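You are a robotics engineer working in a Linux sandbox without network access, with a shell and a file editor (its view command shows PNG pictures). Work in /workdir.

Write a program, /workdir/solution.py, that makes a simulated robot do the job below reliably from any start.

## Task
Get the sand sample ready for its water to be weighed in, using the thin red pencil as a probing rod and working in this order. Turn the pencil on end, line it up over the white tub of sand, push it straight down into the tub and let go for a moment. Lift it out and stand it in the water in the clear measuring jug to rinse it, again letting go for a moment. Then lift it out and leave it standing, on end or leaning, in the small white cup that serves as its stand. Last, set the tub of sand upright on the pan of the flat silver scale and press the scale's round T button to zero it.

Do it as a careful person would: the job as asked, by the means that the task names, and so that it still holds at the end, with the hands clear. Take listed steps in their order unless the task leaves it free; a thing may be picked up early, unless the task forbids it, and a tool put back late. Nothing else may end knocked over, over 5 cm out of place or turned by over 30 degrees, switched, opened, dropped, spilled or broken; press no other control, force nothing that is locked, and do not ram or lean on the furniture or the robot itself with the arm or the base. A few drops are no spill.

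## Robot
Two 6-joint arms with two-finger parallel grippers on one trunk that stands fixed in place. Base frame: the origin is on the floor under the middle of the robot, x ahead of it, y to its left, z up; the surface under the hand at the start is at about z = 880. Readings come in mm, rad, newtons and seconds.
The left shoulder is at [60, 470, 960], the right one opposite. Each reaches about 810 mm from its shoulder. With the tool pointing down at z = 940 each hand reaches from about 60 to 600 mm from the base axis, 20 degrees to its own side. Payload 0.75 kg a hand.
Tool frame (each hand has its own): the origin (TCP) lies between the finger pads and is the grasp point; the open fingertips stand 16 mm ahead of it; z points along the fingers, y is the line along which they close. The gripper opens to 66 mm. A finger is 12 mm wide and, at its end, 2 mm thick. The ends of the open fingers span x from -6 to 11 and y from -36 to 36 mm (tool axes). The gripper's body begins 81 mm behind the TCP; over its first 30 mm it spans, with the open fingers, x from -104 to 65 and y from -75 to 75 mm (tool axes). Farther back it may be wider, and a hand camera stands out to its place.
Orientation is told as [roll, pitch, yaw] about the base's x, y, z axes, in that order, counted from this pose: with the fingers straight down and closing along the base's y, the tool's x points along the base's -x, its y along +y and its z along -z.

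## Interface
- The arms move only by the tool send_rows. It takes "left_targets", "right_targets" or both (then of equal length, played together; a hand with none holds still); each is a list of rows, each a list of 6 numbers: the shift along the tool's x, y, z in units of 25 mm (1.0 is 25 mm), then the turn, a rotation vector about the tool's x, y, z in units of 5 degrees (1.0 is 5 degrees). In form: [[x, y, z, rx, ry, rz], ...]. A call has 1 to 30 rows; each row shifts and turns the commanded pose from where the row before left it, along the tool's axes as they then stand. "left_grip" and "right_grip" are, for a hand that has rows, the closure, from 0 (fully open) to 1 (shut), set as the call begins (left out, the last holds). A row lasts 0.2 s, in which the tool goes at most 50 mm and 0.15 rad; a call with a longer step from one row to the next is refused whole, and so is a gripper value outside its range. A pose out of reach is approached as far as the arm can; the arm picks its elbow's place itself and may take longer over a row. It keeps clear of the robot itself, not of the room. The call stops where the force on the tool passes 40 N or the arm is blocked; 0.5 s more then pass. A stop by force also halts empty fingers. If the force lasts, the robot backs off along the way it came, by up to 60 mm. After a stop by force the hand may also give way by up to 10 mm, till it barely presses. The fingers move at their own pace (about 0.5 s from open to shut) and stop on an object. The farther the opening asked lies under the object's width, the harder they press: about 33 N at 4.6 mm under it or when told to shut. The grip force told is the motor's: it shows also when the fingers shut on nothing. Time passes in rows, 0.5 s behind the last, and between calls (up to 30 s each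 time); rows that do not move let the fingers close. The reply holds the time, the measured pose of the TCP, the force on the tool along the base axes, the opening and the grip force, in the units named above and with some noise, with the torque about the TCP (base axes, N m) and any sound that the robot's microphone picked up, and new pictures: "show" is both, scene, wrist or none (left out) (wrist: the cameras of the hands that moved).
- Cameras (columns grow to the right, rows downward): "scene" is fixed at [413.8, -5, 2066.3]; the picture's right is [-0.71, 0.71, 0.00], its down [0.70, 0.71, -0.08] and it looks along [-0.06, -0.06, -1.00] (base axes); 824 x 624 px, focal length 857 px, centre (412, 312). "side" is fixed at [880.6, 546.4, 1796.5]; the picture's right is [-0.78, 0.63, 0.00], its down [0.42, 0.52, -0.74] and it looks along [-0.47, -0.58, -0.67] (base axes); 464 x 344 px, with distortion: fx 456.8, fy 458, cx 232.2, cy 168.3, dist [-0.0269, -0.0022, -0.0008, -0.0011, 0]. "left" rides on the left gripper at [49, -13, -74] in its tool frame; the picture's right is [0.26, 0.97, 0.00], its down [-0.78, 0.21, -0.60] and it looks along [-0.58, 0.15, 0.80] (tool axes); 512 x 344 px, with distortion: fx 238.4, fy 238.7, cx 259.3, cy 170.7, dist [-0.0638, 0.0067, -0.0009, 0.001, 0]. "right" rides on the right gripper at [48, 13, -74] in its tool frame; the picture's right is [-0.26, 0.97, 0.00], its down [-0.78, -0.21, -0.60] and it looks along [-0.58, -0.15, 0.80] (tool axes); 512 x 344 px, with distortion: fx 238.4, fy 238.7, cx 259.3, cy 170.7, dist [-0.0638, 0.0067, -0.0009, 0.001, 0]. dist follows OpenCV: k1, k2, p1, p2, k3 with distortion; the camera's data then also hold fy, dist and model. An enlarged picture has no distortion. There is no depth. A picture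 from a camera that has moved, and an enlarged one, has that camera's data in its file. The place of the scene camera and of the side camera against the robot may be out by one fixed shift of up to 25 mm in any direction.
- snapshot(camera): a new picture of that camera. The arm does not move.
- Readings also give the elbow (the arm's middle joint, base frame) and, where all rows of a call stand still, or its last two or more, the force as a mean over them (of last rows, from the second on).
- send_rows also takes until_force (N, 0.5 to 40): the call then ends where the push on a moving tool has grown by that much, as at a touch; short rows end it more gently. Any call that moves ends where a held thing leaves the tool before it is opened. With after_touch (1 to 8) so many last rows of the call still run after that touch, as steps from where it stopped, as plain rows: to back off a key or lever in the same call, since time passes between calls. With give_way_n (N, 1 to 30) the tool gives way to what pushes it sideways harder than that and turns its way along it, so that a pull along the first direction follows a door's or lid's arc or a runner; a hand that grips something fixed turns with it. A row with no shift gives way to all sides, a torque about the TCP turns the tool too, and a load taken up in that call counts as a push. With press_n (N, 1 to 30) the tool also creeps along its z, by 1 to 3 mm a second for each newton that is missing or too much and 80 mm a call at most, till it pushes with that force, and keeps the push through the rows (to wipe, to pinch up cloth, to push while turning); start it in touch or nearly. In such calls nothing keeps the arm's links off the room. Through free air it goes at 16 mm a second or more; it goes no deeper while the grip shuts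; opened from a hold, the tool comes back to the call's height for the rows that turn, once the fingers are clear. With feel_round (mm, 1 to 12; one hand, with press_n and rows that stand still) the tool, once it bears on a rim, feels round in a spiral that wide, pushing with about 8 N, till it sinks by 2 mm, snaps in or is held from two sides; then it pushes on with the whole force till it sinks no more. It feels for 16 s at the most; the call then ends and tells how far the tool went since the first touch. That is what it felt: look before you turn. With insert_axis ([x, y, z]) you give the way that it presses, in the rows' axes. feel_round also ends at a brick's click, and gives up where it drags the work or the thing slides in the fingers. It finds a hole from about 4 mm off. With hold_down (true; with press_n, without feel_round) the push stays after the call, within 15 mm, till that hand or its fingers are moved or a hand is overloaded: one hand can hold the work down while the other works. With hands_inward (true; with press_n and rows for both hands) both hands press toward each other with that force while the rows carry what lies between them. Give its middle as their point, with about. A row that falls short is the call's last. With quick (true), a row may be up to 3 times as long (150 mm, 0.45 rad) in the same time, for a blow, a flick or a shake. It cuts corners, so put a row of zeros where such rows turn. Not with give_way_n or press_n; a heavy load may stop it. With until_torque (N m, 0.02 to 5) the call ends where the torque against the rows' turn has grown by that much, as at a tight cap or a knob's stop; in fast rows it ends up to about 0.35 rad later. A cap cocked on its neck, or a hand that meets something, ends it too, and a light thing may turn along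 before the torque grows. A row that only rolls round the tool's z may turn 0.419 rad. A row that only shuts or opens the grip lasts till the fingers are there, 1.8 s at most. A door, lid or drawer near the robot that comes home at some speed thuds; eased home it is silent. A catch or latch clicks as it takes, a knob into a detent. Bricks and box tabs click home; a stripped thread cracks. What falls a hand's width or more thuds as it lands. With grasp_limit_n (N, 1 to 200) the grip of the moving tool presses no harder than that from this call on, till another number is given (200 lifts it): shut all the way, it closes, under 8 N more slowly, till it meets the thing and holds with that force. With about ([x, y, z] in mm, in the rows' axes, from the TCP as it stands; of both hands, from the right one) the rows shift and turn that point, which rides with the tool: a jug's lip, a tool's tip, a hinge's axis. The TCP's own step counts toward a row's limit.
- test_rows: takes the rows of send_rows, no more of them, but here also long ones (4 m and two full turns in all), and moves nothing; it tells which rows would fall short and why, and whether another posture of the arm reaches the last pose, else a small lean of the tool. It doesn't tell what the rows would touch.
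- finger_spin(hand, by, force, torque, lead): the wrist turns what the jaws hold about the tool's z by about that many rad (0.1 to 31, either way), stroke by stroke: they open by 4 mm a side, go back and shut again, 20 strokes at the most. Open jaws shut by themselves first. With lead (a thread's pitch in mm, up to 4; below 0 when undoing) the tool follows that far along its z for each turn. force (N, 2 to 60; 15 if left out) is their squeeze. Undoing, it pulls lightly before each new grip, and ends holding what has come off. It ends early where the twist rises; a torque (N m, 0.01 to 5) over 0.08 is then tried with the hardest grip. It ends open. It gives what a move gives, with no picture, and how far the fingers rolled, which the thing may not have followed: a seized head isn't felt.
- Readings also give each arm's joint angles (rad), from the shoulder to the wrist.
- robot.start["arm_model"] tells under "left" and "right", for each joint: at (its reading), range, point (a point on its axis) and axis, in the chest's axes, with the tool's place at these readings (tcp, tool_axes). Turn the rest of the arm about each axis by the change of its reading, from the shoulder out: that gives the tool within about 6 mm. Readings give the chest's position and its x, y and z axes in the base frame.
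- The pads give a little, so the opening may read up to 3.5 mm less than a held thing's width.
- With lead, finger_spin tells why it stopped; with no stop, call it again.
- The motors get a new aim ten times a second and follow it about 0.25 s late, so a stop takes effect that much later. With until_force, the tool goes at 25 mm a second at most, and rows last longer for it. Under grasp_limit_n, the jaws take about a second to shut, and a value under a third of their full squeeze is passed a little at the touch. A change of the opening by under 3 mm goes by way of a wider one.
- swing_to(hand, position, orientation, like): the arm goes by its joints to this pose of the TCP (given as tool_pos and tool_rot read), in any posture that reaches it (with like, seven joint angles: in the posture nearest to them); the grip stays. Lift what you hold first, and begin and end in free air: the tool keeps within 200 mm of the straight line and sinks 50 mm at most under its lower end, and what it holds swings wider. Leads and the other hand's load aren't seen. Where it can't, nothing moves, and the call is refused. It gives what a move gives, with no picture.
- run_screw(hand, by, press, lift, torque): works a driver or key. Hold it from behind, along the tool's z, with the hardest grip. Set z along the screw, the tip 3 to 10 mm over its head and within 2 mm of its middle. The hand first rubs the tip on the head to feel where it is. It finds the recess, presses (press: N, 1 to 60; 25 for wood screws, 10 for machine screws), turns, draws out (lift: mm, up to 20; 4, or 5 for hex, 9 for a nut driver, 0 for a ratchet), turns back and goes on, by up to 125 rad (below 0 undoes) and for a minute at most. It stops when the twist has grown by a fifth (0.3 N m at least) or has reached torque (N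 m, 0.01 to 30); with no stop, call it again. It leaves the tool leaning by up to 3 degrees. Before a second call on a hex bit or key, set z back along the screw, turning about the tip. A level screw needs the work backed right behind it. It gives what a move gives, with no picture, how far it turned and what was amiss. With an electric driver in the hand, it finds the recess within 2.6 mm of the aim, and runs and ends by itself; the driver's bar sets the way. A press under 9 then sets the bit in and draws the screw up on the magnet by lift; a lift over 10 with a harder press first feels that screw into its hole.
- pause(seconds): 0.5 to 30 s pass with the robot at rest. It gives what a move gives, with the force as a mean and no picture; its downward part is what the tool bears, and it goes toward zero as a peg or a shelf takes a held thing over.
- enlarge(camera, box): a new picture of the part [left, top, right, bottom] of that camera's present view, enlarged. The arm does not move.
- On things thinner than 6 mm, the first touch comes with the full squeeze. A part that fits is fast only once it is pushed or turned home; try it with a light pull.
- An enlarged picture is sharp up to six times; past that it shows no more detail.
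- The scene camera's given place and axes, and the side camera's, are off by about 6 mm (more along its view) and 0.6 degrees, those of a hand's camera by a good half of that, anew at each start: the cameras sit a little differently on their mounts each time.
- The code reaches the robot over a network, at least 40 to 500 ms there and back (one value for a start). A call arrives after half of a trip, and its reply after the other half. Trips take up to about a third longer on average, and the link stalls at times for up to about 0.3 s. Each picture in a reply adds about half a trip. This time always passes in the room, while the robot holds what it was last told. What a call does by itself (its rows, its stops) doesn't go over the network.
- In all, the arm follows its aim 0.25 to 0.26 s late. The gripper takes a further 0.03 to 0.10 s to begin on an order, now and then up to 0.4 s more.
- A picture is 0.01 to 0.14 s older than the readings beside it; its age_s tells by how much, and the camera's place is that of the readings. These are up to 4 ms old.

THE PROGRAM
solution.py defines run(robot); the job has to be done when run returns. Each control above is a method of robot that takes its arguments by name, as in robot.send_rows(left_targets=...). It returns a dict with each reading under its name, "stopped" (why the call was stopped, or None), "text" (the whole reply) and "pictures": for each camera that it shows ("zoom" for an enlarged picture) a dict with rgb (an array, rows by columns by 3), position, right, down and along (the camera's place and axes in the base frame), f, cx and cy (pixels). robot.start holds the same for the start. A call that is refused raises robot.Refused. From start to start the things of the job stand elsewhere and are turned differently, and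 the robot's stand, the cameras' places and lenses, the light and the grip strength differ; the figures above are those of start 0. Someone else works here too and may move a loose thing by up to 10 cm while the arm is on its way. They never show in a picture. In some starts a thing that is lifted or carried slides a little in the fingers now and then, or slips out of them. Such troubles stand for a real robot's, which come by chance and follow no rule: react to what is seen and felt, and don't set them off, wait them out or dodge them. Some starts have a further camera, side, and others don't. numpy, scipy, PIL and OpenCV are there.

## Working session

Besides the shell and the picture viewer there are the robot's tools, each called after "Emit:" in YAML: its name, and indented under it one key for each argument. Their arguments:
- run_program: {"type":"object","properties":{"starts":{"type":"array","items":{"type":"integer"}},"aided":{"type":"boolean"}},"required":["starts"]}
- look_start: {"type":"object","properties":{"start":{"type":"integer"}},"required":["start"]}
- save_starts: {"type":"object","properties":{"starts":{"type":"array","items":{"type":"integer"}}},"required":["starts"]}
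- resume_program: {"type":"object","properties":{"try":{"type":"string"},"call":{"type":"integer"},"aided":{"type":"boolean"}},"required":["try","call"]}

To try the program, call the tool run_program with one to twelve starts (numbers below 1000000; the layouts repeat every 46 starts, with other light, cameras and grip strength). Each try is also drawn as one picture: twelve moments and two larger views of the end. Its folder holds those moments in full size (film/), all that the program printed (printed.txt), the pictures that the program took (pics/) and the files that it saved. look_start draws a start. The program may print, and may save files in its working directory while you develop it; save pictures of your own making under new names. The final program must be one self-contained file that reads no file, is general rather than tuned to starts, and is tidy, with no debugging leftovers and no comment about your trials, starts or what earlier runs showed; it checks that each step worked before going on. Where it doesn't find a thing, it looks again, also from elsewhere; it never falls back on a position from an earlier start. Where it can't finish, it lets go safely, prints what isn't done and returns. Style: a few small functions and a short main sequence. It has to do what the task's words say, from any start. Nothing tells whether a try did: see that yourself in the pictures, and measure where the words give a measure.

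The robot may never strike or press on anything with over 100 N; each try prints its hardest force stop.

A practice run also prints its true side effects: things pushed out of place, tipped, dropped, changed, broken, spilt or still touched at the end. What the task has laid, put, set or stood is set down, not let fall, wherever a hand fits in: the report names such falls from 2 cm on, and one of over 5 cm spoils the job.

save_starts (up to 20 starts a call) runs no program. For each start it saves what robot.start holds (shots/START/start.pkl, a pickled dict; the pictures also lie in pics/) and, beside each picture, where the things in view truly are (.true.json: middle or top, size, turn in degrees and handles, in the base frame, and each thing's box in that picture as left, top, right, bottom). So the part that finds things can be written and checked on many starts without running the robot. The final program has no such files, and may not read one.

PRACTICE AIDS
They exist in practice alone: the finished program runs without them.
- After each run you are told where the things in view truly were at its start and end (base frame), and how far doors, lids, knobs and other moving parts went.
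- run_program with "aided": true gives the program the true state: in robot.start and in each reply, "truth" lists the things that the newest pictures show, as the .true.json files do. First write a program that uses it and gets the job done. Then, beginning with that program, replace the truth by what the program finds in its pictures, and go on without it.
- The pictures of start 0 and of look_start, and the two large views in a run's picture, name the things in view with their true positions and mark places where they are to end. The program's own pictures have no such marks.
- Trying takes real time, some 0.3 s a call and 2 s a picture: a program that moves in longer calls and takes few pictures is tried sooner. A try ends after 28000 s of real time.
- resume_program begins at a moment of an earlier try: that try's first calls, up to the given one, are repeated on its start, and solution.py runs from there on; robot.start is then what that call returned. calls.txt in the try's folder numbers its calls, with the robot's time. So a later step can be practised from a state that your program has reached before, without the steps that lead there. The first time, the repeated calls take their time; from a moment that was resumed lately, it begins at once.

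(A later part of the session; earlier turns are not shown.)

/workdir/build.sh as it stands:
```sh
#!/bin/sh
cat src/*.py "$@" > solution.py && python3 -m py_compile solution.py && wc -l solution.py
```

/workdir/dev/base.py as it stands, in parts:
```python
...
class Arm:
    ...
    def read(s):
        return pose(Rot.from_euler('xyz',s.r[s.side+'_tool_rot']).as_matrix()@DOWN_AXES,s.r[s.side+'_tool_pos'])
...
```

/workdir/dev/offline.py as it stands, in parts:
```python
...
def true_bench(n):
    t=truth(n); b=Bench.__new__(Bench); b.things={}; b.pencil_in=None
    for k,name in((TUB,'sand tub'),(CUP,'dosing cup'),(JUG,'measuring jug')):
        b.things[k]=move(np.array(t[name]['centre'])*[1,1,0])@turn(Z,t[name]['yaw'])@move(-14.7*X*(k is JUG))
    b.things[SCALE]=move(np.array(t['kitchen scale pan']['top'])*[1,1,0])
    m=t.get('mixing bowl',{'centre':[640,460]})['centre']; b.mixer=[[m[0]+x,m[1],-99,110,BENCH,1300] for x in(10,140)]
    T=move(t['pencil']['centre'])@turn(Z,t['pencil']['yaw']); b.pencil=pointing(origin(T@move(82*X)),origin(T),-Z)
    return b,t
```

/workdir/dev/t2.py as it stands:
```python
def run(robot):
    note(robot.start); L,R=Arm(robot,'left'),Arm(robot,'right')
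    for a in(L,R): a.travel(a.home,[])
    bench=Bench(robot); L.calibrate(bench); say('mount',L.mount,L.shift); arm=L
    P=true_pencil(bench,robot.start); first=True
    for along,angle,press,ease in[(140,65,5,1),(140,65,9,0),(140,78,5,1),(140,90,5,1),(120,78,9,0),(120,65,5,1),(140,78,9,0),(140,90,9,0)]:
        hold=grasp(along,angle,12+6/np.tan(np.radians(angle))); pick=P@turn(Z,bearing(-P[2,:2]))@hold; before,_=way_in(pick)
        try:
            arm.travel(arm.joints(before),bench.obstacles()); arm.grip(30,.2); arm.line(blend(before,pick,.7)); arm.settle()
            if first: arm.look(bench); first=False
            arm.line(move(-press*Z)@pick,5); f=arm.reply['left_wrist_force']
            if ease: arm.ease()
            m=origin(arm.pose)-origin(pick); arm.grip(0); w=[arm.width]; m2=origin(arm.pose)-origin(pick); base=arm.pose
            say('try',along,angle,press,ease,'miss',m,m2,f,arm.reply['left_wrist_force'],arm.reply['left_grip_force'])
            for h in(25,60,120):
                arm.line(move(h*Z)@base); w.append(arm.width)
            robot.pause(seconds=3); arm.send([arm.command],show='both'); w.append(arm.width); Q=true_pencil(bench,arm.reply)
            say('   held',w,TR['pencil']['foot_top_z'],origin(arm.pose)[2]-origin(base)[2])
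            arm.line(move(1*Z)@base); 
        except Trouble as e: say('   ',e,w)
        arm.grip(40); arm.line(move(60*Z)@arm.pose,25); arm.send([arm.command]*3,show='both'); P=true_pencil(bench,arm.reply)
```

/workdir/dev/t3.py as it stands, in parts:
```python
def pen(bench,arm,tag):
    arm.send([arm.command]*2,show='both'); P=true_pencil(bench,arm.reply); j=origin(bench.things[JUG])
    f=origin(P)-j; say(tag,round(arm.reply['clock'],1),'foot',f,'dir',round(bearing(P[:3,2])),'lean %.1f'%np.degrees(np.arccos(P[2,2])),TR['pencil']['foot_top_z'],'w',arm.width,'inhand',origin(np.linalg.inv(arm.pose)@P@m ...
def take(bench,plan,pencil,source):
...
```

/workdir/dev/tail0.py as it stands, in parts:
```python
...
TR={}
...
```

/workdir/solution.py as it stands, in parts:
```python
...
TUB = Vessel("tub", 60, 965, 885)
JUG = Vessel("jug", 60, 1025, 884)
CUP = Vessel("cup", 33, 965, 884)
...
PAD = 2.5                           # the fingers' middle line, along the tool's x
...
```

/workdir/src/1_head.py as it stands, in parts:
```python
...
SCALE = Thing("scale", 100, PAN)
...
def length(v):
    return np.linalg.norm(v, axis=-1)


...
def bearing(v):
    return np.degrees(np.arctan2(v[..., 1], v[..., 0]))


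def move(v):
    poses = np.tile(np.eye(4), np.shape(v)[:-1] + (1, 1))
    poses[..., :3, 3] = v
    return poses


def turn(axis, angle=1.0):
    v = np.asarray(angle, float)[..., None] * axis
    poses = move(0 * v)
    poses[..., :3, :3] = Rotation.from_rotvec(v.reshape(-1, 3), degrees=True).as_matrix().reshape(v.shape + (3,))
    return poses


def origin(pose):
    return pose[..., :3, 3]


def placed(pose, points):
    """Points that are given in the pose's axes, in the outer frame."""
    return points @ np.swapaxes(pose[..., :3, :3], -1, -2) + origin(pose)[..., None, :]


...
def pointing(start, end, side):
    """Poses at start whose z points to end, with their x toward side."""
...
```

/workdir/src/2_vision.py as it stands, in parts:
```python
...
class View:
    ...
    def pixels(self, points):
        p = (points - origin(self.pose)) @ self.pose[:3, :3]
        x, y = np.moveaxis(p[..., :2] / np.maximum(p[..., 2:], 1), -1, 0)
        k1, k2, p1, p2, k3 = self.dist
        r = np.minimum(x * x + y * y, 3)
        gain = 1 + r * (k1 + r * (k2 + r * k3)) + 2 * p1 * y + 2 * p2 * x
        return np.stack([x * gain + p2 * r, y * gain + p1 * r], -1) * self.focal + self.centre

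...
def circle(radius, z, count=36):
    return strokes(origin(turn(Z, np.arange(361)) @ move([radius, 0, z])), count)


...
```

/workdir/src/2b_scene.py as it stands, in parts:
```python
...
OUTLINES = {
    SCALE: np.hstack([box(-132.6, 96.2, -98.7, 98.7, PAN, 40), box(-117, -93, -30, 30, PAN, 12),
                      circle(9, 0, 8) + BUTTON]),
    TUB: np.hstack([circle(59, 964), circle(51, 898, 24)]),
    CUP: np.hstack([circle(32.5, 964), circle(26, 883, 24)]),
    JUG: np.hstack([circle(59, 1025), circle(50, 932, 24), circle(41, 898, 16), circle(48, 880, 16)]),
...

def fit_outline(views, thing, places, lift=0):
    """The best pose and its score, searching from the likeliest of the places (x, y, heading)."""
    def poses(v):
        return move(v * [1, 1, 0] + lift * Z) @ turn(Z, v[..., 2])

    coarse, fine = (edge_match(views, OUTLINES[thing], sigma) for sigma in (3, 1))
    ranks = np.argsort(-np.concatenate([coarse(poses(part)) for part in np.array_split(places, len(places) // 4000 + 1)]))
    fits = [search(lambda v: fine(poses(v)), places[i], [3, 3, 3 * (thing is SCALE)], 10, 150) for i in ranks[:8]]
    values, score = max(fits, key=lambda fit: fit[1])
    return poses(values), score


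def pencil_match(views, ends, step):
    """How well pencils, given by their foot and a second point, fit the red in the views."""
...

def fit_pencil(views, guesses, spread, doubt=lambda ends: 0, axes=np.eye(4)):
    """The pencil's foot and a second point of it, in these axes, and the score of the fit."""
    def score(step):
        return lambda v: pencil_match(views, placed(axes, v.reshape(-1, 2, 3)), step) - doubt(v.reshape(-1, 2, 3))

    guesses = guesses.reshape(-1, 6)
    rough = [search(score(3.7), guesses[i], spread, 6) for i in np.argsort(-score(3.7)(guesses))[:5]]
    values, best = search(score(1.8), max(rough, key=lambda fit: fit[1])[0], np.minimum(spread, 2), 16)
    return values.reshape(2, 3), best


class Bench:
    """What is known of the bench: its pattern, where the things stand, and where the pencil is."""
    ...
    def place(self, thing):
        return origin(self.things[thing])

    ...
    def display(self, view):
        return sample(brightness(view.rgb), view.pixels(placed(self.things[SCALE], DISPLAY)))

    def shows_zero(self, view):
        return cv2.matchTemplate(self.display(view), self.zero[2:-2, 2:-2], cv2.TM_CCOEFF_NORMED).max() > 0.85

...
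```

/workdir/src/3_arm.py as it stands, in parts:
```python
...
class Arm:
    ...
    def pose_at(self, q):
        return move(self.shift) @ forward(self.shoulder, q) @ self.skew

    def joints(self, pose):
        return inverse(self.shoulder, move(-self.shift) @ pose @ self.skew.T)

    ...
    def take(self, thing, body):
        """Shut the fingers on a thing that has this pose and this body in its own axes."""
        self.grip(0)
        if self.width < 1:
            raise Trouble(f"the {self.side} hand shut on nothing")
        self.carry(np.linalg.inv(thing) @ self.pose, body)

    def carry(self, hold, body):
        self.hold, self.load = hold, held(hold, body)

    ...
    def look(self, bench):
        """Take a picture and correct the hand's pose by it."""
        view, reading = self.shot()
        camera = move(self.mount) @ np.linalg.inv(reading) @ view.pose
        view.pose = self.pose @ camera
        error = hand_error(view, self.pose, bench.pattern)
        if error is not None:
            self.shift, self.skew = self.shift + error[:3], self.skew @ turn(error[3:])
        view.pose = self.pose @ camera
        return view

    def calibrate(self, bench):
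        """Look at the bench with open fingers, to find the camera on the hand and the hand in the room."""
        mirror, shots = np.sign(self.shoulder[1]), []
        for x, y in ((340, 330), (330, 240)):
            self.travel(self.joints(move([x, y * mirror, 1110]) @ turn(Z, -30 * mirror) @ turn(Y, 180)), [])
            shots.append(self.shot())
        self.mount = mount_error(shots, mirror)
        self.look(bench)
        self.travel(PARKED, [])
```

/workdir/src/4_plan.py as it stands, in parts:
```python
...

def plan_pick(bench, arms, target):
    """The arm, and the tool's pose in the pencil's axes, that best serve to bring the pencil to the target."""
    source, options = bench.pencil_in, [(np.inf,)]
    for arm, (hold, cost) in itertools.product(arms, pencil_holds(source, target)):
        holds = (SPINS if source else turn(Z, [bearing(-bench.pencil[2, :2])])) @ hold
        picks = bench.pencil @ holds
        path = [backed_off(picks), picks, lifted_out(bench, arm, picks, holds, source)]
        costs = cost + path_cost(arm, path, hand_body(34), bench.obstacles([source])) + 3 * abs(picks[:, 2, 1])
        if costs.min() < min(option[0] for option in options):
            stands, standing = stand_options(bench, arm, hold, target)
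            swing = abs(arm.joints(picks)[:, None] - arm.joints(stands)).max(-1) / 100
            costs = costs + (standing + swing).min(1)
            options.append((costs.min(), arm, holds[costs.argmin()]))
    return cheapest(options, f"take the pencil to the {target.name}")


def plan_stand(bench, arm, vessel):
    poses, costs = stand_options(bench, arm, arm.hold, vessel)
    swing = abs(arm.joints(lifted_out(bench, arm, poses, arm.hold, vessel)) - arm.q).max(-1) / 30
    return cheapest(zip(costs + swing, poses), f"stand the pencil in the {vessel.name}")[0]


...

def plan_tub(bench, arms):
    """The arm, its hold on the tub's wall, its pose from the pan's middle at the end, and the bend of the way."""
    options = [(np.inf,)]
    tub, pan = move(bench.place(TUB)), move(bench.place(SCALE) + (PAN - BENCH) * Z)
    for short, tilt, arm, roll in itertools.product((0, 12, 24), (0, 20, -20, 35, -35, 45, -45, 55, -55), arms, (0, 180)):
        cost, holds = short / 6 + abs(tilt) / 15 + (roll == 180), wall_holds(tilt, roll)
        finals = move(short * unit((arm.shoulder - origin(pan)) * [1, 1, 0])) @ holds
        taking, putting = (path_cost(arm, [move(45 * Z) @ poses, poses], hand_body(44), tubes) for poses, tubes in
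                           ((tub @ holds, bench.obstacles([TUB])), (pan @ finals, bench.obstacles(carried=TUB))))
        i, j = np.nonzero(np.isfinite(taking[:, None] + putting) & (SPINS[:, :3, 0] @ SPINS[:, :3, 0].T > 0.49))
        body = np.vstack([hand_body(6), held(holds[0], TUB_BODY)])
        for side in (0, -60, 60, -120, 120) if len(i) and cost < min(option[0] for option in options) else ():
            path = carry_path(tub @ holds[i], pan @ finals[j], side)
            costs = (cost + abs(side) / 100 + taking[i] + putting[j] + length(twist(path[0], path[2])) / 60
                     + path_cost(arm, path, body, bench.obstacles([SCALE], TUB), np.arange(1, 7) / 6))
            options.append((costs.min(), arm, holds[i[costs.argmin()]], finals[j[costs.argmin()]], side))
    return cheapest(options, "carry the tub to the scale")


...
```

```bash
cd /workdir && python3 - <<'EOF'
p=open('src/3_arm.py').read()
p=p.replace('''        self.carry(np.linalg.inv(thing) @ self.pose, body)
''','''        self.carry(np.linalg.inv(thing) @ self.pose, body)
''')
open('src/3_arm.py','w').write(p)
EOF
cat > dev/log.py <<'EOF'


# ======== dev logging
import pickle,time,traceback,builtins
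np.set_printoptions(suppress=True,precision=1,linewidth=170)
OUT=open('out.txt','w'); TR={}; ST=dict(calls=0,clock=0,bench=None,pics=0)
def say(*a): builtins.print(f"[{ST['calls']} {ST['clock']:.0f}s]",*a,file=OUT,flush=True)
def print(*a): builtins.print(*a); say('##',*a)
NAMES={TUB:'sand tub',JUG:'measuring jug',CUP:'dosing cup',SCALE:'kitchen scale pan'}
class Spy:
    def __init__(s,r): s.r=r; s.start=r.start; s.Refused=r.Refused; s.note(r.start)
    def note(s,r):
        for x in r.get('truth',[]):
            o=TR.get(x['name']); k='centre' if 'centre' in x else 'top'
            if o and x['name']!='pencil' and k in x and length(np.subtract(o[k],x[k]))>3: say('   truth moved',x['name'],o[k],'->',x[k])
            TR[x['name']]=x
        ST['clock']=r.get('clock',ST['clock'])
    def __getattr__(s,n):
        def f(**k):
            r=getattr(s.r,n)(**k); ST['calls']+=1; s.note(r)
            if r.get('stopped'): say('   STOP',r['stopped'])
            return r
        return f
def true_place(k):
    t=TR[NAMES[k]]
    if k is SCALE: return np.array(t['top'])*[1,1,0]
    return origin(move(np.array(t['centre'])*[1,1,0])@turn(Z,t['yaw'])@move(-14.7*X*(k is JUG)))
def offs(p):
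    "scene frame minus true frame, near p"
    A=ST.get('A'); return np.r_[np.r_[p[:2],1]@A,0] if A is not None else np.zeros(3)
def tp(P):
    lean=np.degrees(np.arccos(np.clip(P[2,2],-1,1))); c=origin(P@move(82*Z)); s=f"c{c} lean {lean:.0f} az {bearing(P[:3,2]):.0f}"
    if 'pencil' in TR:
        t=TR['pencil']; lo,hi=t['foot_top_z']; tl=np.degrees(np.arccos(np.clip((hi-lo-8)/164,0,1)))
        s+=f" | err {c-offs(c)-t['centre']} true lean {tl:.0f} az {(t['yaw'])%360-180:.0f} lo {lo:.0f}"
    return s
def wrapf(o,n,after,before=None):
    f=o[n] if isinstance(o,dict) else getattr(o,n)
    def g(*a,**k):
        if before: before(*a,**k)
        r=f(*a,**k)
        if after: after(r,*a,**k)
        return r
    o.__setitem__(n,g) if isinstance(o,dict) else setattr(o,n,g)
def draw(name,views,pts):
    ims=[]
    for v in views:
        u=v.pixels(pts); im=v.rgb
        if im.shape[1]>600:
            c=np.clip(u.mean(0)-[256,172],0,np.array(im.shape[1::-1])-[512,344]).astype(int); im=im[c[1]:c[1]+344,c[0]:c[0]+512]; u=u-c
        im=cv2.resize(im,None,fx=1.5,fy=1.5,interpolation=cv2.INTER_CUBIC)
        for p in u*1.5: 
            if abs(p).max()<3000: cv2.circle(im,tuple(int(x) for x in p),1,(0,255,255),-1)
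        ims.append(im)
    cv2.imwrite(f"v{ST['calls']:03d}_{name}.jpg",np.hstack(ims)[...,::-1])
G=globals()
def a_survey(r,b,v):
    ST['bench']=b
    if 'A' not in ST and all(n in TR for n in NAMES.values()):
        P=np.array([b.place(k)[:2] for k in NAMES]); T=np.array([true_place(k)[:2] for k in NAMES]); z=P@[1,1j]; w=(P-T)@[1,1j]
        c=np.linalg.lstsq(np.c_[z,np.ones(4)],w,rcond=None)[0]; ST['A']=np.array([[c[0].real,c[0].imag],[-c[0].imag,c[0].real],[c[1].real,c[1].imag]])
    say('survey',*[f"{k.name}{b.place(k)}" for k in b.things],'jugyaw %.0f'%bearing(b.things[JUG][:3,0]),TR.get(NAMES[JUG],{}).get('yaw'),'sunk %.1f'%b.sunk)
wrapf(Bench,'survey',a_survey)
wrapf(G,'hand_error',lambda r,*a:say('  hand_error',r))
wrapf(G,'mount_error',lambda r,*a:say('mount',r))
def a_fo(r,views,k,places,lift=0):
    ST.setdefault('fo',[]).append(f"{origin(r[0])[:2]} {r[1]:.2f}")
wrapf(G,'fit_outline',a_fo)
_check=Bench.check
def check(b,k,views):
    ST['fo']=[]; old=b.place(k).copy()
    try: _check(b,k,views)
    finally:
        say('  check',k.name,ST['fo'],'shift',b.place(k)-old,'err',b.place(k)-offs(b.place(k))-true_place(k) if NAMES[k] in TR else '')
        draw(k.name,views,placed(b.things[k],OUTLINES[k][0]))
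Bench.check=check
def a_fp(r,views,guesses,spread,doubt=None,axes=np.eye(4)):
    e=placed(axes,r[0]); P=pointing(*e,X+.1*Y); say('  fit_pencil %.2f'%r[1],[round(float(pencil_match([v],e[None],2.5)[0]),2) for v in views],tp(P))
    draw('pencil%d'%len(ST.setdefault('n',[])),views,placed(P,np.outer([0,40,80,120,146,159,168],Z))); ST['n'].append(0)
wrapf(G,'fit_pencil',a_fp)
tl=lambda T:int(np.degrees(np.arccos(np.clip(-T[2,2],-1,1))))
wrapf(G,'plan_pick',lambda r,b,arms,t:say('PICK for',t.name,r[0].side,'al',tl(r[1]),'u' if r[1][2,0]>0 else 'd','s%.0f'%placed(r[1],np.array([[PAD,0,9]]))[0,2],'tilt',tl(b.pencil@r[1])))
wrapf(G,'plan_stand',lambda r,b,a,v:say('STAND',v.name,'tilt',tl(r),'q',a.joints(r).round(),'az %.0f'%bearing((r@np.linalg.inv(a.hold))[:3,2])))
wrapf(G,'plan_tub',lambda r,b,arms:say('TUB',r[0].side,'tilt',tl(r[1]),'side',r[3],'short',origin(r[2]@np.linalg.inv(r[1]))))
wrapf(Arm,'grip',lambda r,a,w,*k:say('  grip',a.side,w,'->',a.width,'tcp',origin(a.pose)))
wrapf(Arm,'carry',lambda r,a,h,b:say('  hold',origin(np.linalg.inv(h)@move(151*Z*(len(b)==15))),'al',tl(h),'ytilt %.1f'%np.degrees(h[2,1]),'w',a.width))
wrapf(Arm,'settle',lambda r,a,*k:say('  settle',origin(a.pose)-origin(a.pose_at(a.q)),'w',a.width))
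wrapf(Arm,'ease',None,lambda a:say('  ease at',origin(a.pose),'short',origin(a.pose)-origin(a.pose_at(a.q)),'F',a.reply[a.side+'_wrist_force']))
wrapf(Bench,'shows_zero',lambda r,b,v:(say('  zero %.2f'%cv2.matchTemplate(b.display(v),b.zero[2:-2,2:-2],cv2.TM_CCOEFF_NORMED).max()),cv2.imwrite('zero.png',np.exp(np.hstack([b.zero,b.display(v)])))))
_run=run
def run(robot):
    try: _run(Spy(robot))
    except Exception: say(traceback.format_exc()); builtins.print('CRASH')
    say('end cpu %.0f'%time.process_time())
EOF
LC_ALL=C ./build.sh dev/log.py
```

```text
1064 solution.py
```

Emit:
run_program:
  starts: [47]
  aided: true

```text
start 47: the program ran to its end; ended at 352 s after 166 calls; force stops 0; side effects: none; picture: runs/020_start47/film.png
truly, at the start (base frame, mm): pencil middle [401.0, 220.0, 884.0], turned 76.0 degrees; sand tub middle [422.0, -81.0, 923.0], turned -57.0 degrees; measuring jug middle [615.0, 214.0, 952.0], turned -4.0 degrees; dosing cup middle [565.0, 56.0, 923.0], turned 68.0 degrees; kitchen scale pan top [678.0, -147.0, 898.0], turned -90.0 degrees; kitchen scale tare button middle [573.0, -212.0, 899.0], slid to -0.0 (shut 0.0, open 2.0); mixer switch middle [616.0, 410.0, 1157.0], turned to -60.0 degrees (shut -60.0, open 60.0); marker pen middle [380.0, -247.0, 889.0], turned -90.0 degrees; gauging trowel middle [380.0, -805.0, 908.0], turned -90.0 degrees; belt start button middle [604.0, -606.0, 943.0], slid to -0.0 (shut 0.0, open 4.0); belt stop button middle [604.0, -672.0, 943.0], slid to -0.0 (shut 0.0, open 4.0); mixer paddle middle [690.0, 410.0, 977.0], turned to -0.0 degrees (shut 0.0, open 360.0); mixing bowl middle [690.0, 410.0, 965.0], turned -90.0 degrees; belt direction switch middle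 [667.0, -606.0, 944.0], turned to -35.0 degrees (shut -35.0, open 35.0)
truly, at the end (base frame, mm): pencil middle [542.0, 57.0, 959.0], turned -4.0 degrees; sand tub middle [682.0, -147.0, 941.0], turned -36.0 degrees; measuring jug middle [595.0, 244.0, 962.0], turned -9.0 degrees; dosing cup middle [564.0, 56.0, 923.0], turned 68.0 degrees; kitchen scale pan top [678.0, -147.0, 898.0], turned -90.0 degrees; kitchen scale tare button middle [573.0, -212.0, 899.0], slid to -0.0 (shut 0.0, open 2.0); mixer switch middle [616.0, 410.0, 1157.0], turned to -60.0 degrees (shut -60.0, open 60.0); marker pen middle [380.0, -247.0, 889.0], turned -90.0 degrees; gauging trowel middle [380.0, -805.0, 908.0], turned -90.0 degrees
truly, parts that move: kitchen scale tare button slides from 0 (shut) to 2 (open) mm: -0 at the start, -0 to -0 on the way, -0 at the end; mixer switch turns from -60 (shut) to 60 (open) degrees: -60 at the start, -60 to -60 on the way, -60 at the end; belt start button slides from 0 (shut) to 4 (open) mm: -0 at the start, -0 to -0 on the way, -0 at the end; belt stop button slides from 0 (shut) to 4 (open) mm: -0 at the start, -0 to -0 on the way, -0 at the end; mixer paddle turns from 0 (shut) to 360 (open) degrees: -0 at the start, -0 to -0 on the way, -0 at the end; belt direction switch turns from -35 (shut) to 35 (open) degrees: -35 at the start, -35 to -35 on the way, -35 at the end; mixer head slides from 0 (shut) to 170 (open) mm: 0 at the start, 0 to 0 on the way, 0 at the end; top tool chest drawer slides from 0 (shut) to 375 (open) mm: 0 at the start, 0 to 0 on the way, 0 at the end
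Done: probing the sand
While rinsing the pencil: the pencil is no longer where it was
Done: rinsing the pencil
Done: standing the pencil in its cup
While setting the tub on the scale: the jug is not to be seen
CRASH
```

```bash
cd /workdir/runs/020_start47 && cat out.txt | cut -c1-220; ls | head -50 | tr '\n' ' '
```

```text
[6 4s] survey scale[ 674.4 -149.3    0. ] tub[417.9 -82.8   0. ] cup[561.   54.3   0. ] jug[596.  211.9   0. ] jugyaw -1 -4.0 sunk -5.5
[6 4s]   fit_pencil 0.81 [0.83] c[397.  219.4 884. ] lean 90 az -103 | err [-0.1  1.9  0. ] true lean 90 az -104 lo 880
[10 16s] mount [ 2.1 -0.8 -3.1]
[11 17s]   hand_error [-4.5 -1.9  0.5 -1.1 -0.2  2.4]
[16 30s] mount [-0.5  3.5  3.9]
[17 31s]   hand_error [-4.3 -2.9  1.1 -0.2 -0.4  3.4]
[18 36s] PICK for tub left al 78 u s141 tilt 12
[21 46s]   hand_error [ 0.3  0.  -0.3  1.9 -1.2  0.2]
[21 46s]   fit_pencil 0.80 [0.83, 0.82] c[397.  219.4 884. ] lean 90 az -103 | err [-0.1  1.9  0. ] true lean 90 az -104 lo 880
[22 48s]   grip left 30 -> 30.0 tcp [383.3 152.4 967.6]
[23 49s]   settle [ 0.8 -0.2  1.2] w 30.0
[24 50s]   hand_error [ 0.2  0.4 -0.4  0.   0.   0.1]
[24 50s]   fit_pencil 0.80 [0.83, 0.82, 0.81] c[397.  219.3 884. ] lean 90 az -103 | err [-0.   1.8  0. ] true lean 90 az -104 lo 880
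[25 53s]   ease at [384.3 160.8 897.9] short [ 0.8 -1.4  2.6] F [5.3, -6.5, 12.9]
[27 55s]   grip left 0 -> 6.6 tcp [385.3 161.4 898.4]
[27 55s]   hold [12.8  2.1 11.9] al 77 ytilt 0.1 w 6.6
[28 58s] STAND tub tilt 81 q [ -43.  -46.   72. -106.   46.  -63.] az 103
[29 64s]   settle [ 0.2  0.4 -2.8] w 6.6
[30 66s]   hand_error [-4.4 -4.4 -1.  -0.6 -0.2  0.3]
[32 74s]   hand_error [ 0.4  0.3 -0.2 -0.3  0.4 -0.1]
[32 74s]   fit_pencil 0.66 [0.71, 0.71] c[ 416.3  -91.5 1065.2] lean 2 az 76 | err [-3.9 -6.4 -0.8] true lean 0 az -128 lo 980
[32 74s]   hold [10.5  0.4 15.2] al 75 ytilt -1.1 w 6.6
[32 74s]   check tub ['[417.  -84.6] 0.32', '[417.  -84.5] 0.32'] shift [-0.9 -1.8  0. ] err [-1.2 -1.4  0. ]
[32 74s] STAND tub tilt 79 q [ -43.  -48.   72. -103.   44.  -65.] az 103
[34 78s]   settle [-0.8 -0.4  0.9] w 6.6
[38 83s]   settle [-0.  -0.6 -1. ] w 6.6
[40 86s]   ease at [ 414.8  -58.2 1030.8] short [ 0.5 -0.8  1.7] F [16.0, -15.2, -4.1]
[42 88s]   grip left 66 -> 66.0 tcp [ 414.7  -57.9 1031.2]
[46 98s]   hand_error [ 0.2  0.1 -0.2 -0.   0.   0. ]
[46 98s]   fit_pencil 0.50 [0.56] c[391.5 -37.6 960. ] lean 27 az -175 | err [0.3 5.7 1. ] true lean 29 az 132 lo 883
[47 105s] ## Done: probing the sand
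[47 105s] PICK for jug left al 60 u s151 tilt 83
[50 118s]   hand_error [ 0.4 -0.3  1.6 -0.6  2.1  0.5]
[50 118s]   fit_pencil 0.26 [0.56, 0.02] c[391.2 -38.8 960.1] lean 27 az -177 | err [0.  4.4 2.1] true lean 30 az 133 lo 883
[50 118s] ## While rinsing the pencil: the pencil is no longer where it was
[51 120s]   grip left 66.0 -> 66.0 tcp [ 309.7  -19.  1045.4]
[53 123s]   grip left 66 -> 66.0 tcp [ 267.5   -1.2 1067.6]
[54 124s]   grip right 65.8 -> 65.8 tcp [ 278.1 -473.2 1161.1]
[56 127s]   grip right 66 -> 65.8 tcp [ 273.8 -474.1 1230.6]
[63 138s] survey scale[ 674.4 -149.3    0. ] tub[417.5 -84.2   0. ] cup[560.9  54.2   0. ] jug[596.  211.9   0. ] jugyaw -1 -4.0 sunk -5.5
[63 138s]   fit_pencil 0.53 [0.55] c[378.9 -37.1 884. ] lean 90 az -43 | err [-12.3   6.1 -74. ] true lean 31 az 133 lo 883
[63 138s]   fit_pencil 0.79 [0.82] c[391.1 -44.3 955.1] lean 34 az 133 | err [-0.1 -1.1 -2.9] true lean 31 az 133 lo 883
[63 138s]   fit_pencil 0.20 [0.23] c[592.9 233.8 959.6] lean 28 az 111 | err [202.  277.3   1.6] true lean 31 az 133 lo 883
[63 138s]   fit_pencil 0.11 [0.12] c[572.4  27.6 968.8] lean 4 az -16 | err [181.4  70.9  10.8] true lean 31 az 133 lo 883
[63 138s] PICK for jug left al 45 u s151 tilt 73
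[65 149s]   hand_error [ 0.8  0.3  0.1 -0.  -0.2  0.1]
[65 149s]   fit_pencil 0.58 [0.82, 0.41] c[391.  -44.2 955.7] lean 33 az 132 | err [-0.2  0.  -2.3] true lean 31 az 133 lo 883
[66 150s]   grip left 30 -> 30.0 tcp [ 315.2    2.9 1041.2]
[68 153s]   settle [-0.5  0.1 -1. ] w 30.0
[69 154s]   hand_error [-0.1 -0.3 -0.4 -0.  -0.   0.1]
[69 154s]   fit_pencil 0.50 [0.82, 0.41, 0.35] c[391.2 -44.1 955.7] lean 33 az 133 | err [-1.   0.1 -1.3] true lean 31 az 133 lo 883
[70 156s]   settle [-0.  -0.1  0.5] w 30.0
[71 158s]   grip left 0 -> 6.5 tcp [ 357.7  -14.9 1014.8]
[71 158s]   hold [ 1.4 -0.6  8. ] al 44 ytilt 0.1 w 6.5
[72 160s] STAND jug tilt 43 q [-33. -58.  64.  40.  62.  91.] az 114
[74 165s]   settle [ 0.2 -0.6  0. ] w 6.5
[75 166s]   hand_error [ 1.8  3.4  3.2  0.4  0.4 -0.7]
[77 172s]   hand_error [-0.7  0.1 -0.2  0.2 -0.3 -0.1]
[77 172s]   fit_pencil 0.41 [0.3, 0.58] c[ 574.   234.4 1125.7] lean 26 az 141 | err [ 0.2 -0.1  0.7] true lean 22 az 143 lo 1045
[77 172s]   hold [ 0.8  0.4 10.3] al 44 ytilt -0.6 w 6.5
[77 172s]   check jug ['[594.4 214.4] 0.20', '[594.4 214.4] 0.20'] shift [-1.5  2.4  0. ] err [-1.8  1.8  0. ]
[77 172s] STAND jug tilt 43 q [-34. -58.  65.  40.  62.  92.] az 114
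[78 176s]   settle [-1.5 -0.   0.6] w 6.5
[80 180s]   hand_error [ 1.3 -0.3 -0.5  0.3  0.1  0.1]
[82 183s]   hand_error [-0.3  0.1 -0.2  0.  -0.  -0. ]
[82 183s]   fit_pencil 0.37 [0.32, 0.5] c[580.  251.2 989.9] lean 8 az 125 | err [0.2 1.7 2.9] true lean 6 az 117 lo 902
[82 183s]   hold [3.6 0.3 6.2] al 43 ytilt -0.8 w 6.5
[82 183s]   check jug ['[596.8 212.5] 0.15', '[596.8 212.5] 0.15'] shift [ 2.3 -1.9  0. ] err [ 0.6 -0.1  0. ]
[86 188s]   settle [-0.1  0.1  1.2] w 6.5
[88 191s]   ease at [ 566.1  262.5 1041.4] short [-0.4 -0.   5.6] F [19.2, -14.7, 6.0]
[90 193s]   grip left 66 -> 66.0 tcp [ 565.9  263.1 1041.4]
[94 199s]   hand_error [ 0.1 -0.   0.  -0.   0.   0. ]
[94 199s]   fit_pencil 0.55 [0.64] c[585.4 263.2 968.2] lean 8 az 178 | err [ 4.6 12.7  0.2] true lean 9 az 104 lo 883
[95 205s] ## Done: rinsing the pencil
[95 205s] PICK for cup left al 45 u s151 tilt 52
[97 209s]   hand_error [ 0.2 -1.   0.5  0.1 -0.2  0.2]
[97 209s]   fit_pencil 0.57 [0.58, 0.69] c[582.7 252.5 967.1] lean 12 az 110 | err [ 1.9  2.  -0.9] true lean 9 az 104 lo 883
[98 211s]   grip left 30 -> 29.9 tcp [ 533.3  251.4 1094.6]
[100 213s]   settle [-0.7  0.9  0.1] w 29.9
[101 214s]   hand_error [-0.8  0.5 -0.9  0.1 -0.1  0.1]
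[101 214s]   fit_pencil 0.52 [0.58, 0.68, 0.49] c[582.4 251.9 967. ] lean 13 az 109 | err [ 1.5  1.3 -1. ] true lean 9 az 104 lo 883
[106 220s]   settle [-0.7  1.2 -2.5] w 29.9
[107 226s]   grip left 0 -> 9.0 tcp [ 567.8  267.6 1036.8]
[107 226s]   hold [3.9 3.6 8.6] al 44 ytilt -0.5 w 9.0
[108 226s]    truth moved measuring jug [614.0, 216.0, 952.0] -> [595.0, 244.0, 962.0]
[108 230s] STAND cup tilt 64 q [-57. -49.  65.  69.  54.  86.] az -180
[109 233s]   settle [0.4 0.8 0.7] w 6.6
[110 234s]   hand_error [-1.8 -2.9 -0.3 -0.6 -0.   0.1]
[112 241s]   hand_error [-0.1 -1.5 -0.2  0.  -0.1  0. ]
[112 241s]   fit_pencil 0.39 [0.26, 0.62] c[ 514.6   70.8 1055.1] lean 30 az 159 | err [-0.4  0.1  0.1] true lean 28 az 160 lo 978
[112 241s]   hold [ 2.6 -0.1  7.5] al 46 ytilt 0.1 w 6.6
[112 241s]   check cup ['[561.5  53. ] 0.31', '[561.6  53.1] 0.31'] shift [ 0.6 -1.2  0. ] err [ 0.6 -0.7  0. ]
[112 241s] STAND cup tilt 66 q [-57. -49.  65.  72.  55.  83.] az -180
[113 244s]   settle [-0.9  1.3  1.7] w 6.6
[116 248s]   settle [-0.3 -1.2 -0.8] w 6.6
[118 250s]   ease at [ 502.3   50.8 1029.4] short [ 0.5 -1.8  1. ] F [13.8, -19.7, -0.6]
[120 253s]   grip left 66 -> 65.9 tcp [ 501.2   50.7 1029.3]
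[124 259s]   hand_error [-0.4  0.2 -0.8  0.1 -0.1 -0. ]
[124 259s]   fit_pencil 0.42 [0.47] c[541.7  67.2 957.1] lean 31 az -174 | err [ 3.7 12.5 -1.9] true lean 27 az 176 lo 882
[125 264s] ## Done: standing the pencil in its cup
[126 271s] TUB right tilt 45 side 0 short [0. 0. 0.]
[128 279s]   hand_error [1.6 3.6 3.2 0.1 0.4 0.3]
[130 285s]   hand_error [ 1.5  3.9 -3.7 -0.1  0.2 -0.6]
[130 285s]   check tub ['[419.1 -84.4] 0.54', '[419.1 -84.4] 0.54'] shift [ 1.6 -0.2  0. ] err [ 0.9 -1.2  0. ]
[132 292s]   grip right 44 -> 44.0 tcp [ 403.2 -129.2 1025.1]
[137 296s]   settle [0.5 1.  1.5] w 44.0
[139 300s]   grip right 0 -> 6.3 tcp [ 401.7 -134.   958.2]
[139 300s]   hold [-680.    66.6  673.9] al 45 ytilt -7.1 w 6.3
[140 300s]    truth moved sand tub [421.0, -79.0, 925.0] -> [420.0, -80.0, 966.0]
[141 301s]    truth moved sand tub [420.0, -80.0, 966.0] -> [423.0, -82.0, 974.0]
[141 302s]   settle [ 1.2 -0.6  0.7] w 6.3
[142 302s]    truth moved sand tub [423.0, -82.0, 974.0] -> [549.0, -115.0, 977.0]
[143 305s]    truth moved sand tub [549.0, -115.0, 977.0] -> [550.0, -113.0, 974.0]
[143 306s]   settle [0.7 0.3 2. ] w 6.3
[144 306s]    truth moved sand tub [550.0, -113.0, 974.0] -> [678.0, -147.0, 973.0]
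[144 309s]   settle [1.1 0.4 2.2] w 6.2
[145 310s]   hand_error [-0.   0.1 -1.4 -0.2  0.1 -0.2]
[147 316s]   hand_error [-0.3 -0.4  1.  -0.2 -0.3  0.3]
[147 316s]   check scale ['[ 674.6 -150.3] 0.30', '[ 674.5 -150.1] 0.30'] shift [ 0.2 -1.   0. ] err [ 0.7 -1.3  0. ]
[148 316s]    truth moved sand tub [679.0, -148.0, 973.0] -> [679.0, -149.0, 958.0]
[148 318s]   settle [ 1.9 -0.4  1.1] w 5.9
[149 318s]    truth moved sand tub [679.0, -149.0, 958.0] -> [681.0, -149.0, 943.0]
[149 320s]   ease at [ 679.5 -205.4  976.5] short [ 3.8 -1.   8. ] F [5.8, 3.1, 8.1]
[151 321s]    truth moved sand tub [681.0, -148.0, 944.0] -> [682.0, -147.0, 941.0]
[151 322s]   grip right 44 -> 44.0 tcp [ 680.  -204.5  978.5]
[153 326s]   grip right 66 -> 65.9 tcp [ 676.9 -203.6 1043.7]
[160 340s] ## While setting the tub on the scale: the jug is not to be seen
[161 344s]   grip left 65.9 -> 65.9 tcp [ 273.8  468.1 1158.2]
[163 347s]   grip left 66 -> 65.9 tcp [ 270.5  467.  1228.8]
[164 348s]   grip right 65.9 -> 65.9 tcp [ 278.6 -468.8 1160.8]
[166 352s]   grip right 66 -> 65.9 tcp [ 276.3 -469.5 1232. ]
[166 352s] Traceback (most recent call last):
  File "solution.py", line 1062, in run
    try: _run(Spy(robot))
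         ~~~~^^^^^^^^^^^^
  File "solution.py", line 962, in run
    recover(bench, arms)
    ~~~~~~~^^^^^^^^^^^^^
  File "solution.py", line 939, in recover
    park(bench, arms)
    ~~~~^^^^^^^^^^^^^
  File "solution.py", line 786, in park
    arm.travel(PARKED, bench.obstacles())
                       ~~~~~~~~~~~~~~~^^
  File "solution.py", line 433, in obstacles
    margin, (x, y, lift) = 0 if vessel in handled else 4, self.place(vessel)
                                                          ~~~~~~~~~~^^^^^^^^
  File "solution.py", line 345, in place
    return origin(self.things[thing])
                  ~~~~~~~~~~~^^^^^^^
KeyError: Thing(name='jug', radius=60, rim=1025)

[166 352s] end cpu 30
calls.txt film film.png out.txt pics printed.txt solution.py v006_pencil0.jpg v021_pencil1.jpg v024_pencil2.jpg v032_pencil3.jpg v032_tub.jpg v046_pencil4.jpg v050_pencil5.jpg v063_pencil6.jpg v063_pencil7.jpg v063_pencil8.jpg v063_pencil9.jpg v065_pencil10.jpg v069_pencil11.jpg v077_jug.jpg v077_pencil12.jpg v082_jug.jpg v082_pencil13.jpg v094_pencil14.jpg v097_pencil15.jpg v101_pencil16.jpg v112_cup.jpg v112_pencil17.jpg v124_pencil18.jpg v130_tub.jpg v147_scale.jpg 
```

View /workdir/runs/020_start47/film.png

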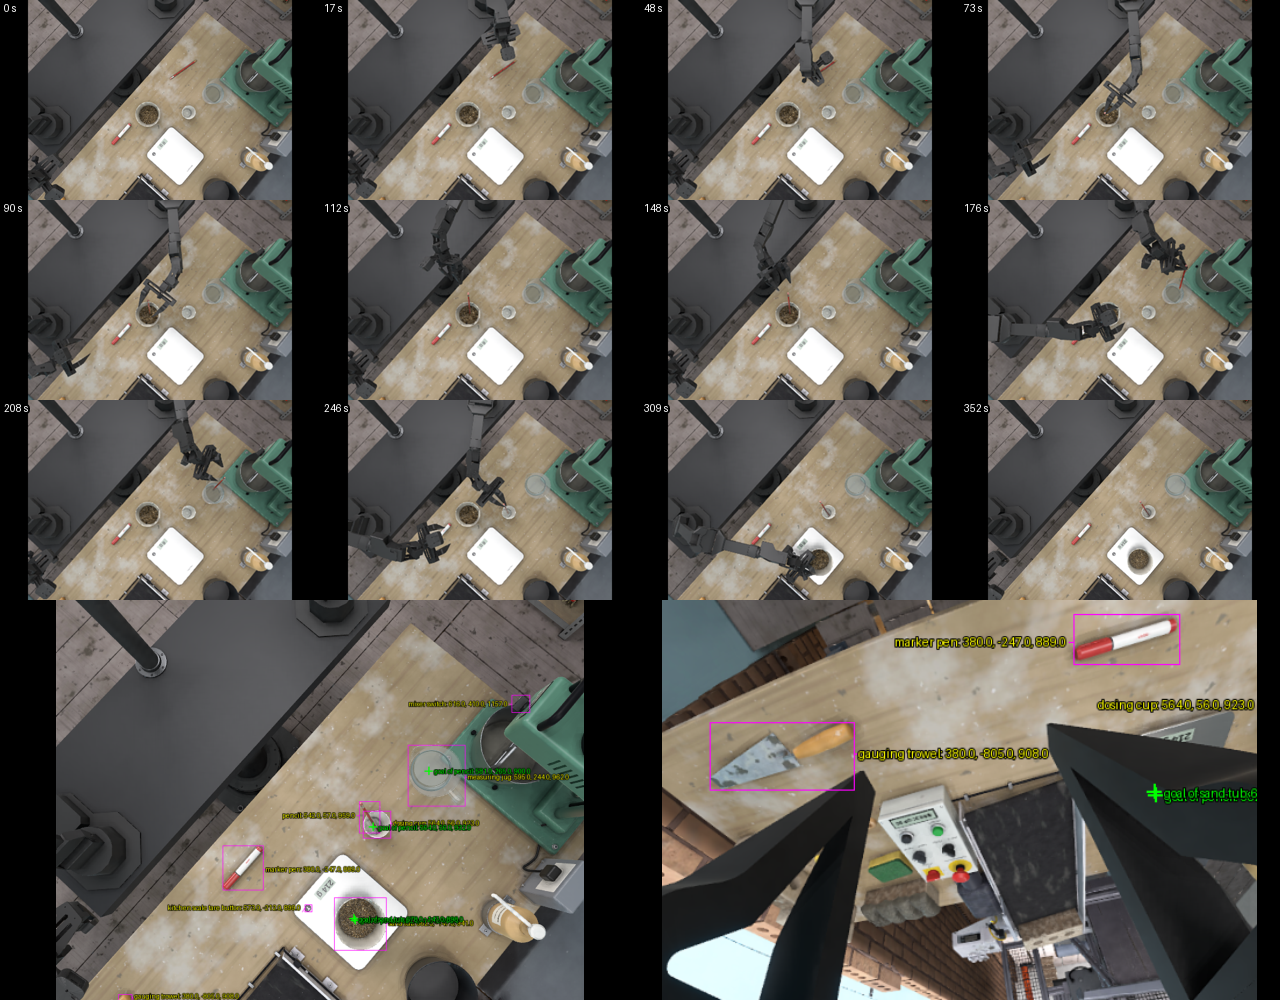

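```bash
cd /workdir/runs/020_start47 && python3 -c "
import cv2,numpy as np
a=[cv2.imread(f) for f in ('v101_pencil16.jpg','v069_pencil11.jpg')]
b=np.hstack([cv2.imread('v046_pencil4.jpg'),cv2.imread('v082_pencil13.jpg')])
cv2.imwrite('/workdir/dev/a.png',cv2.resize(np.vstack(a+[b]),None,fx=.8,fy=.8,interpolation=cv2.INTER_AREA))"
```

```text
(no output)
```

View /workdir/dev/a.png

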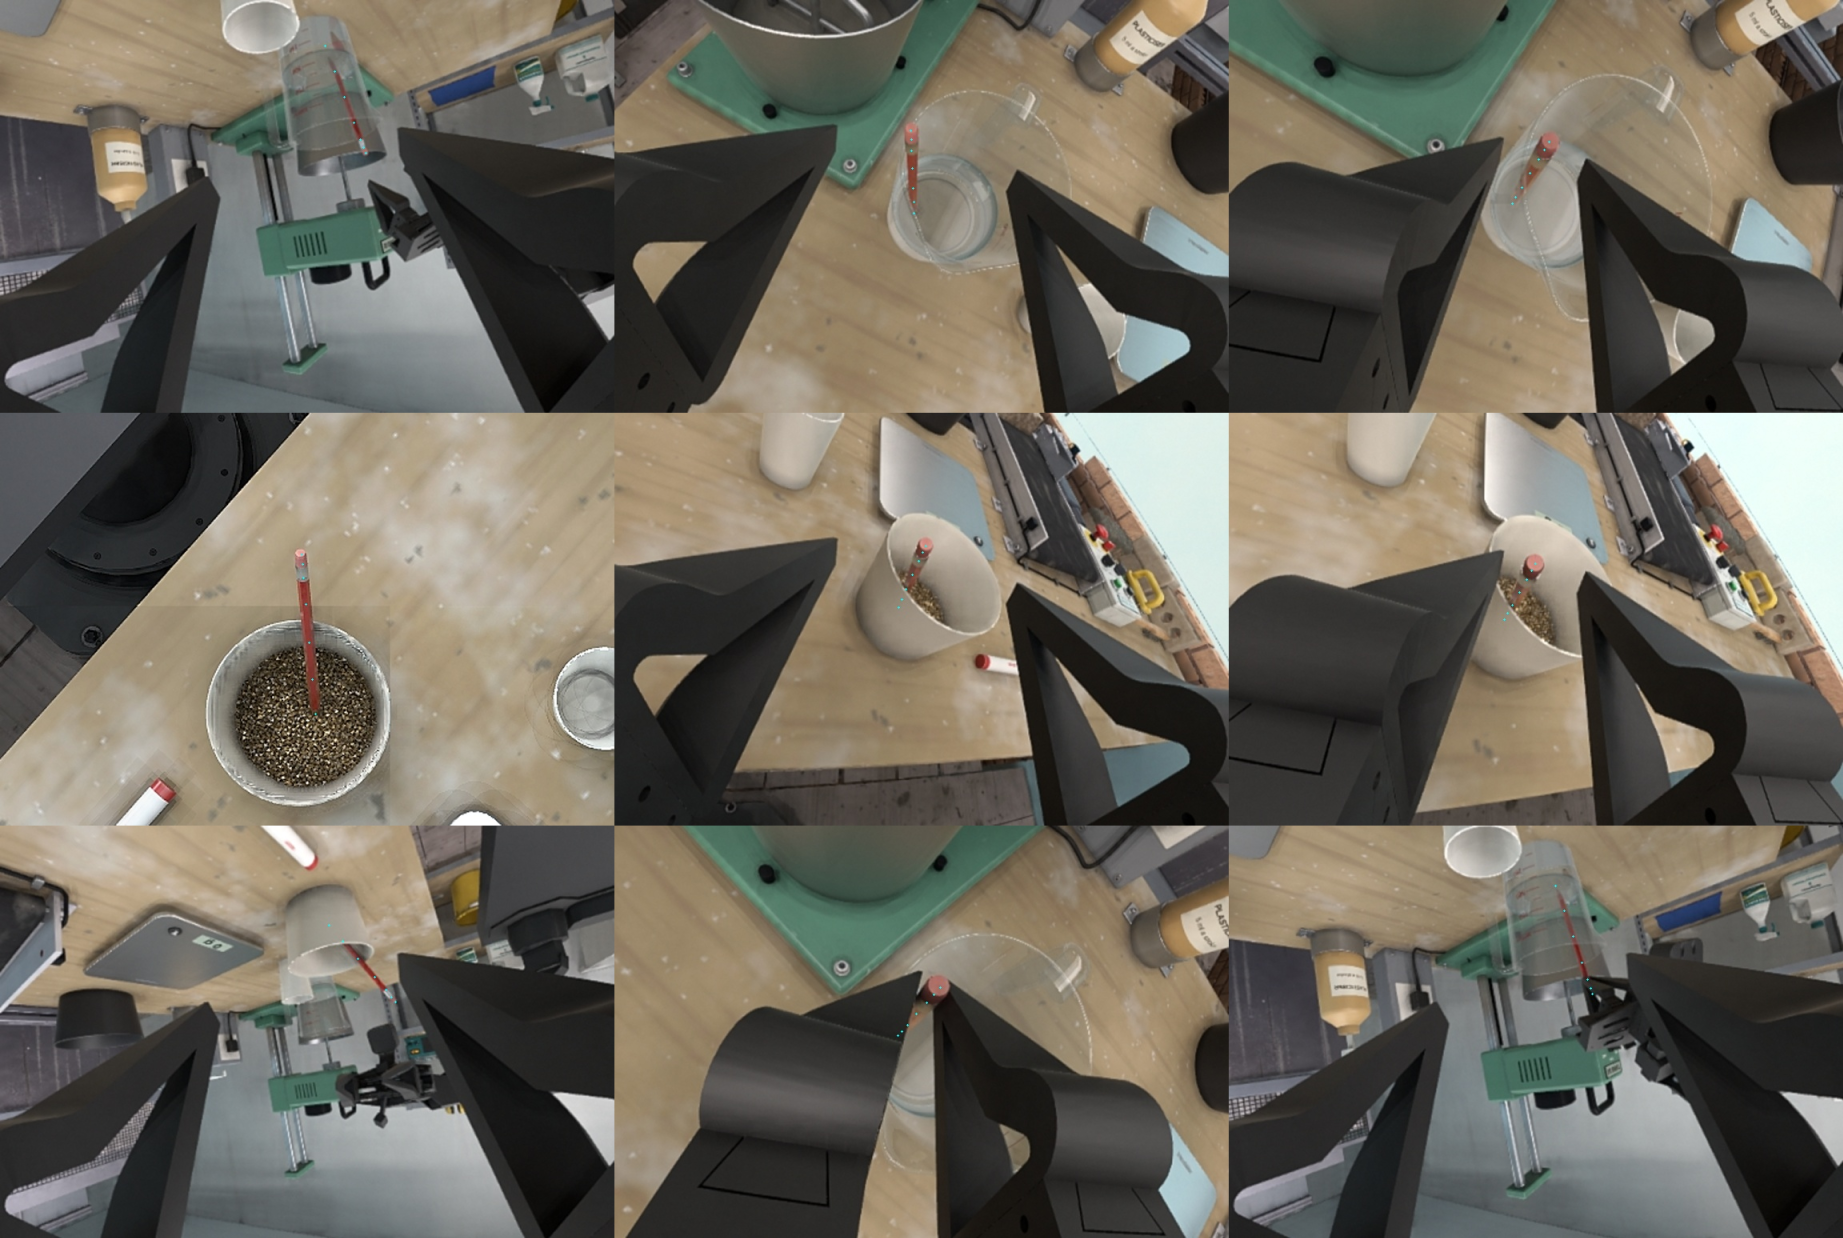

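```bash
cd /workdir && cat > dev/show.py <<'EOF'
import sys,cv2,numpy as np,glob
# show.py RUN scale cols patterns... : tiles of 768x516
run=glob.glob(f'/workdir/runs/{sys.argv[1]}*')[0]; s=float(sys.argv[2]); cols=int(sys.argv[3]); T=[]
for p in sys.argv[4:]:
    for f in sorted(glob.glob(f'{run}/{p}*')):
        im=cv2.imread(f)
        parts=[im[:,i:i+768] for i in range(0,im.shape[1],768)] if f.endswith('jpg') else [cv2.resize(im,(768,516),interpolation=cv2.INTER_AREA)]
        for t in parts:
            t=cv2.resize(t,None,fx=s,fy=s,interpolation=cv2.INTER_AREA); cv2.putText(t,f.split('/')[-1][:-4],(3,14),0,0.5,(0,255,255),1); T.append(t)
while len(T)%cols: T.append(T[0]*0)
cv2.imwrite('/workdir/dev/a.png',np.vstack([np.hstack(T[i:i+cols]) for i in range(0,len(T),cols)]))
EOF
python3 dev/show.py 020 0.6 4 v032 v077_jug v082_jug v112_cup v147
```

```text
(no output)
```

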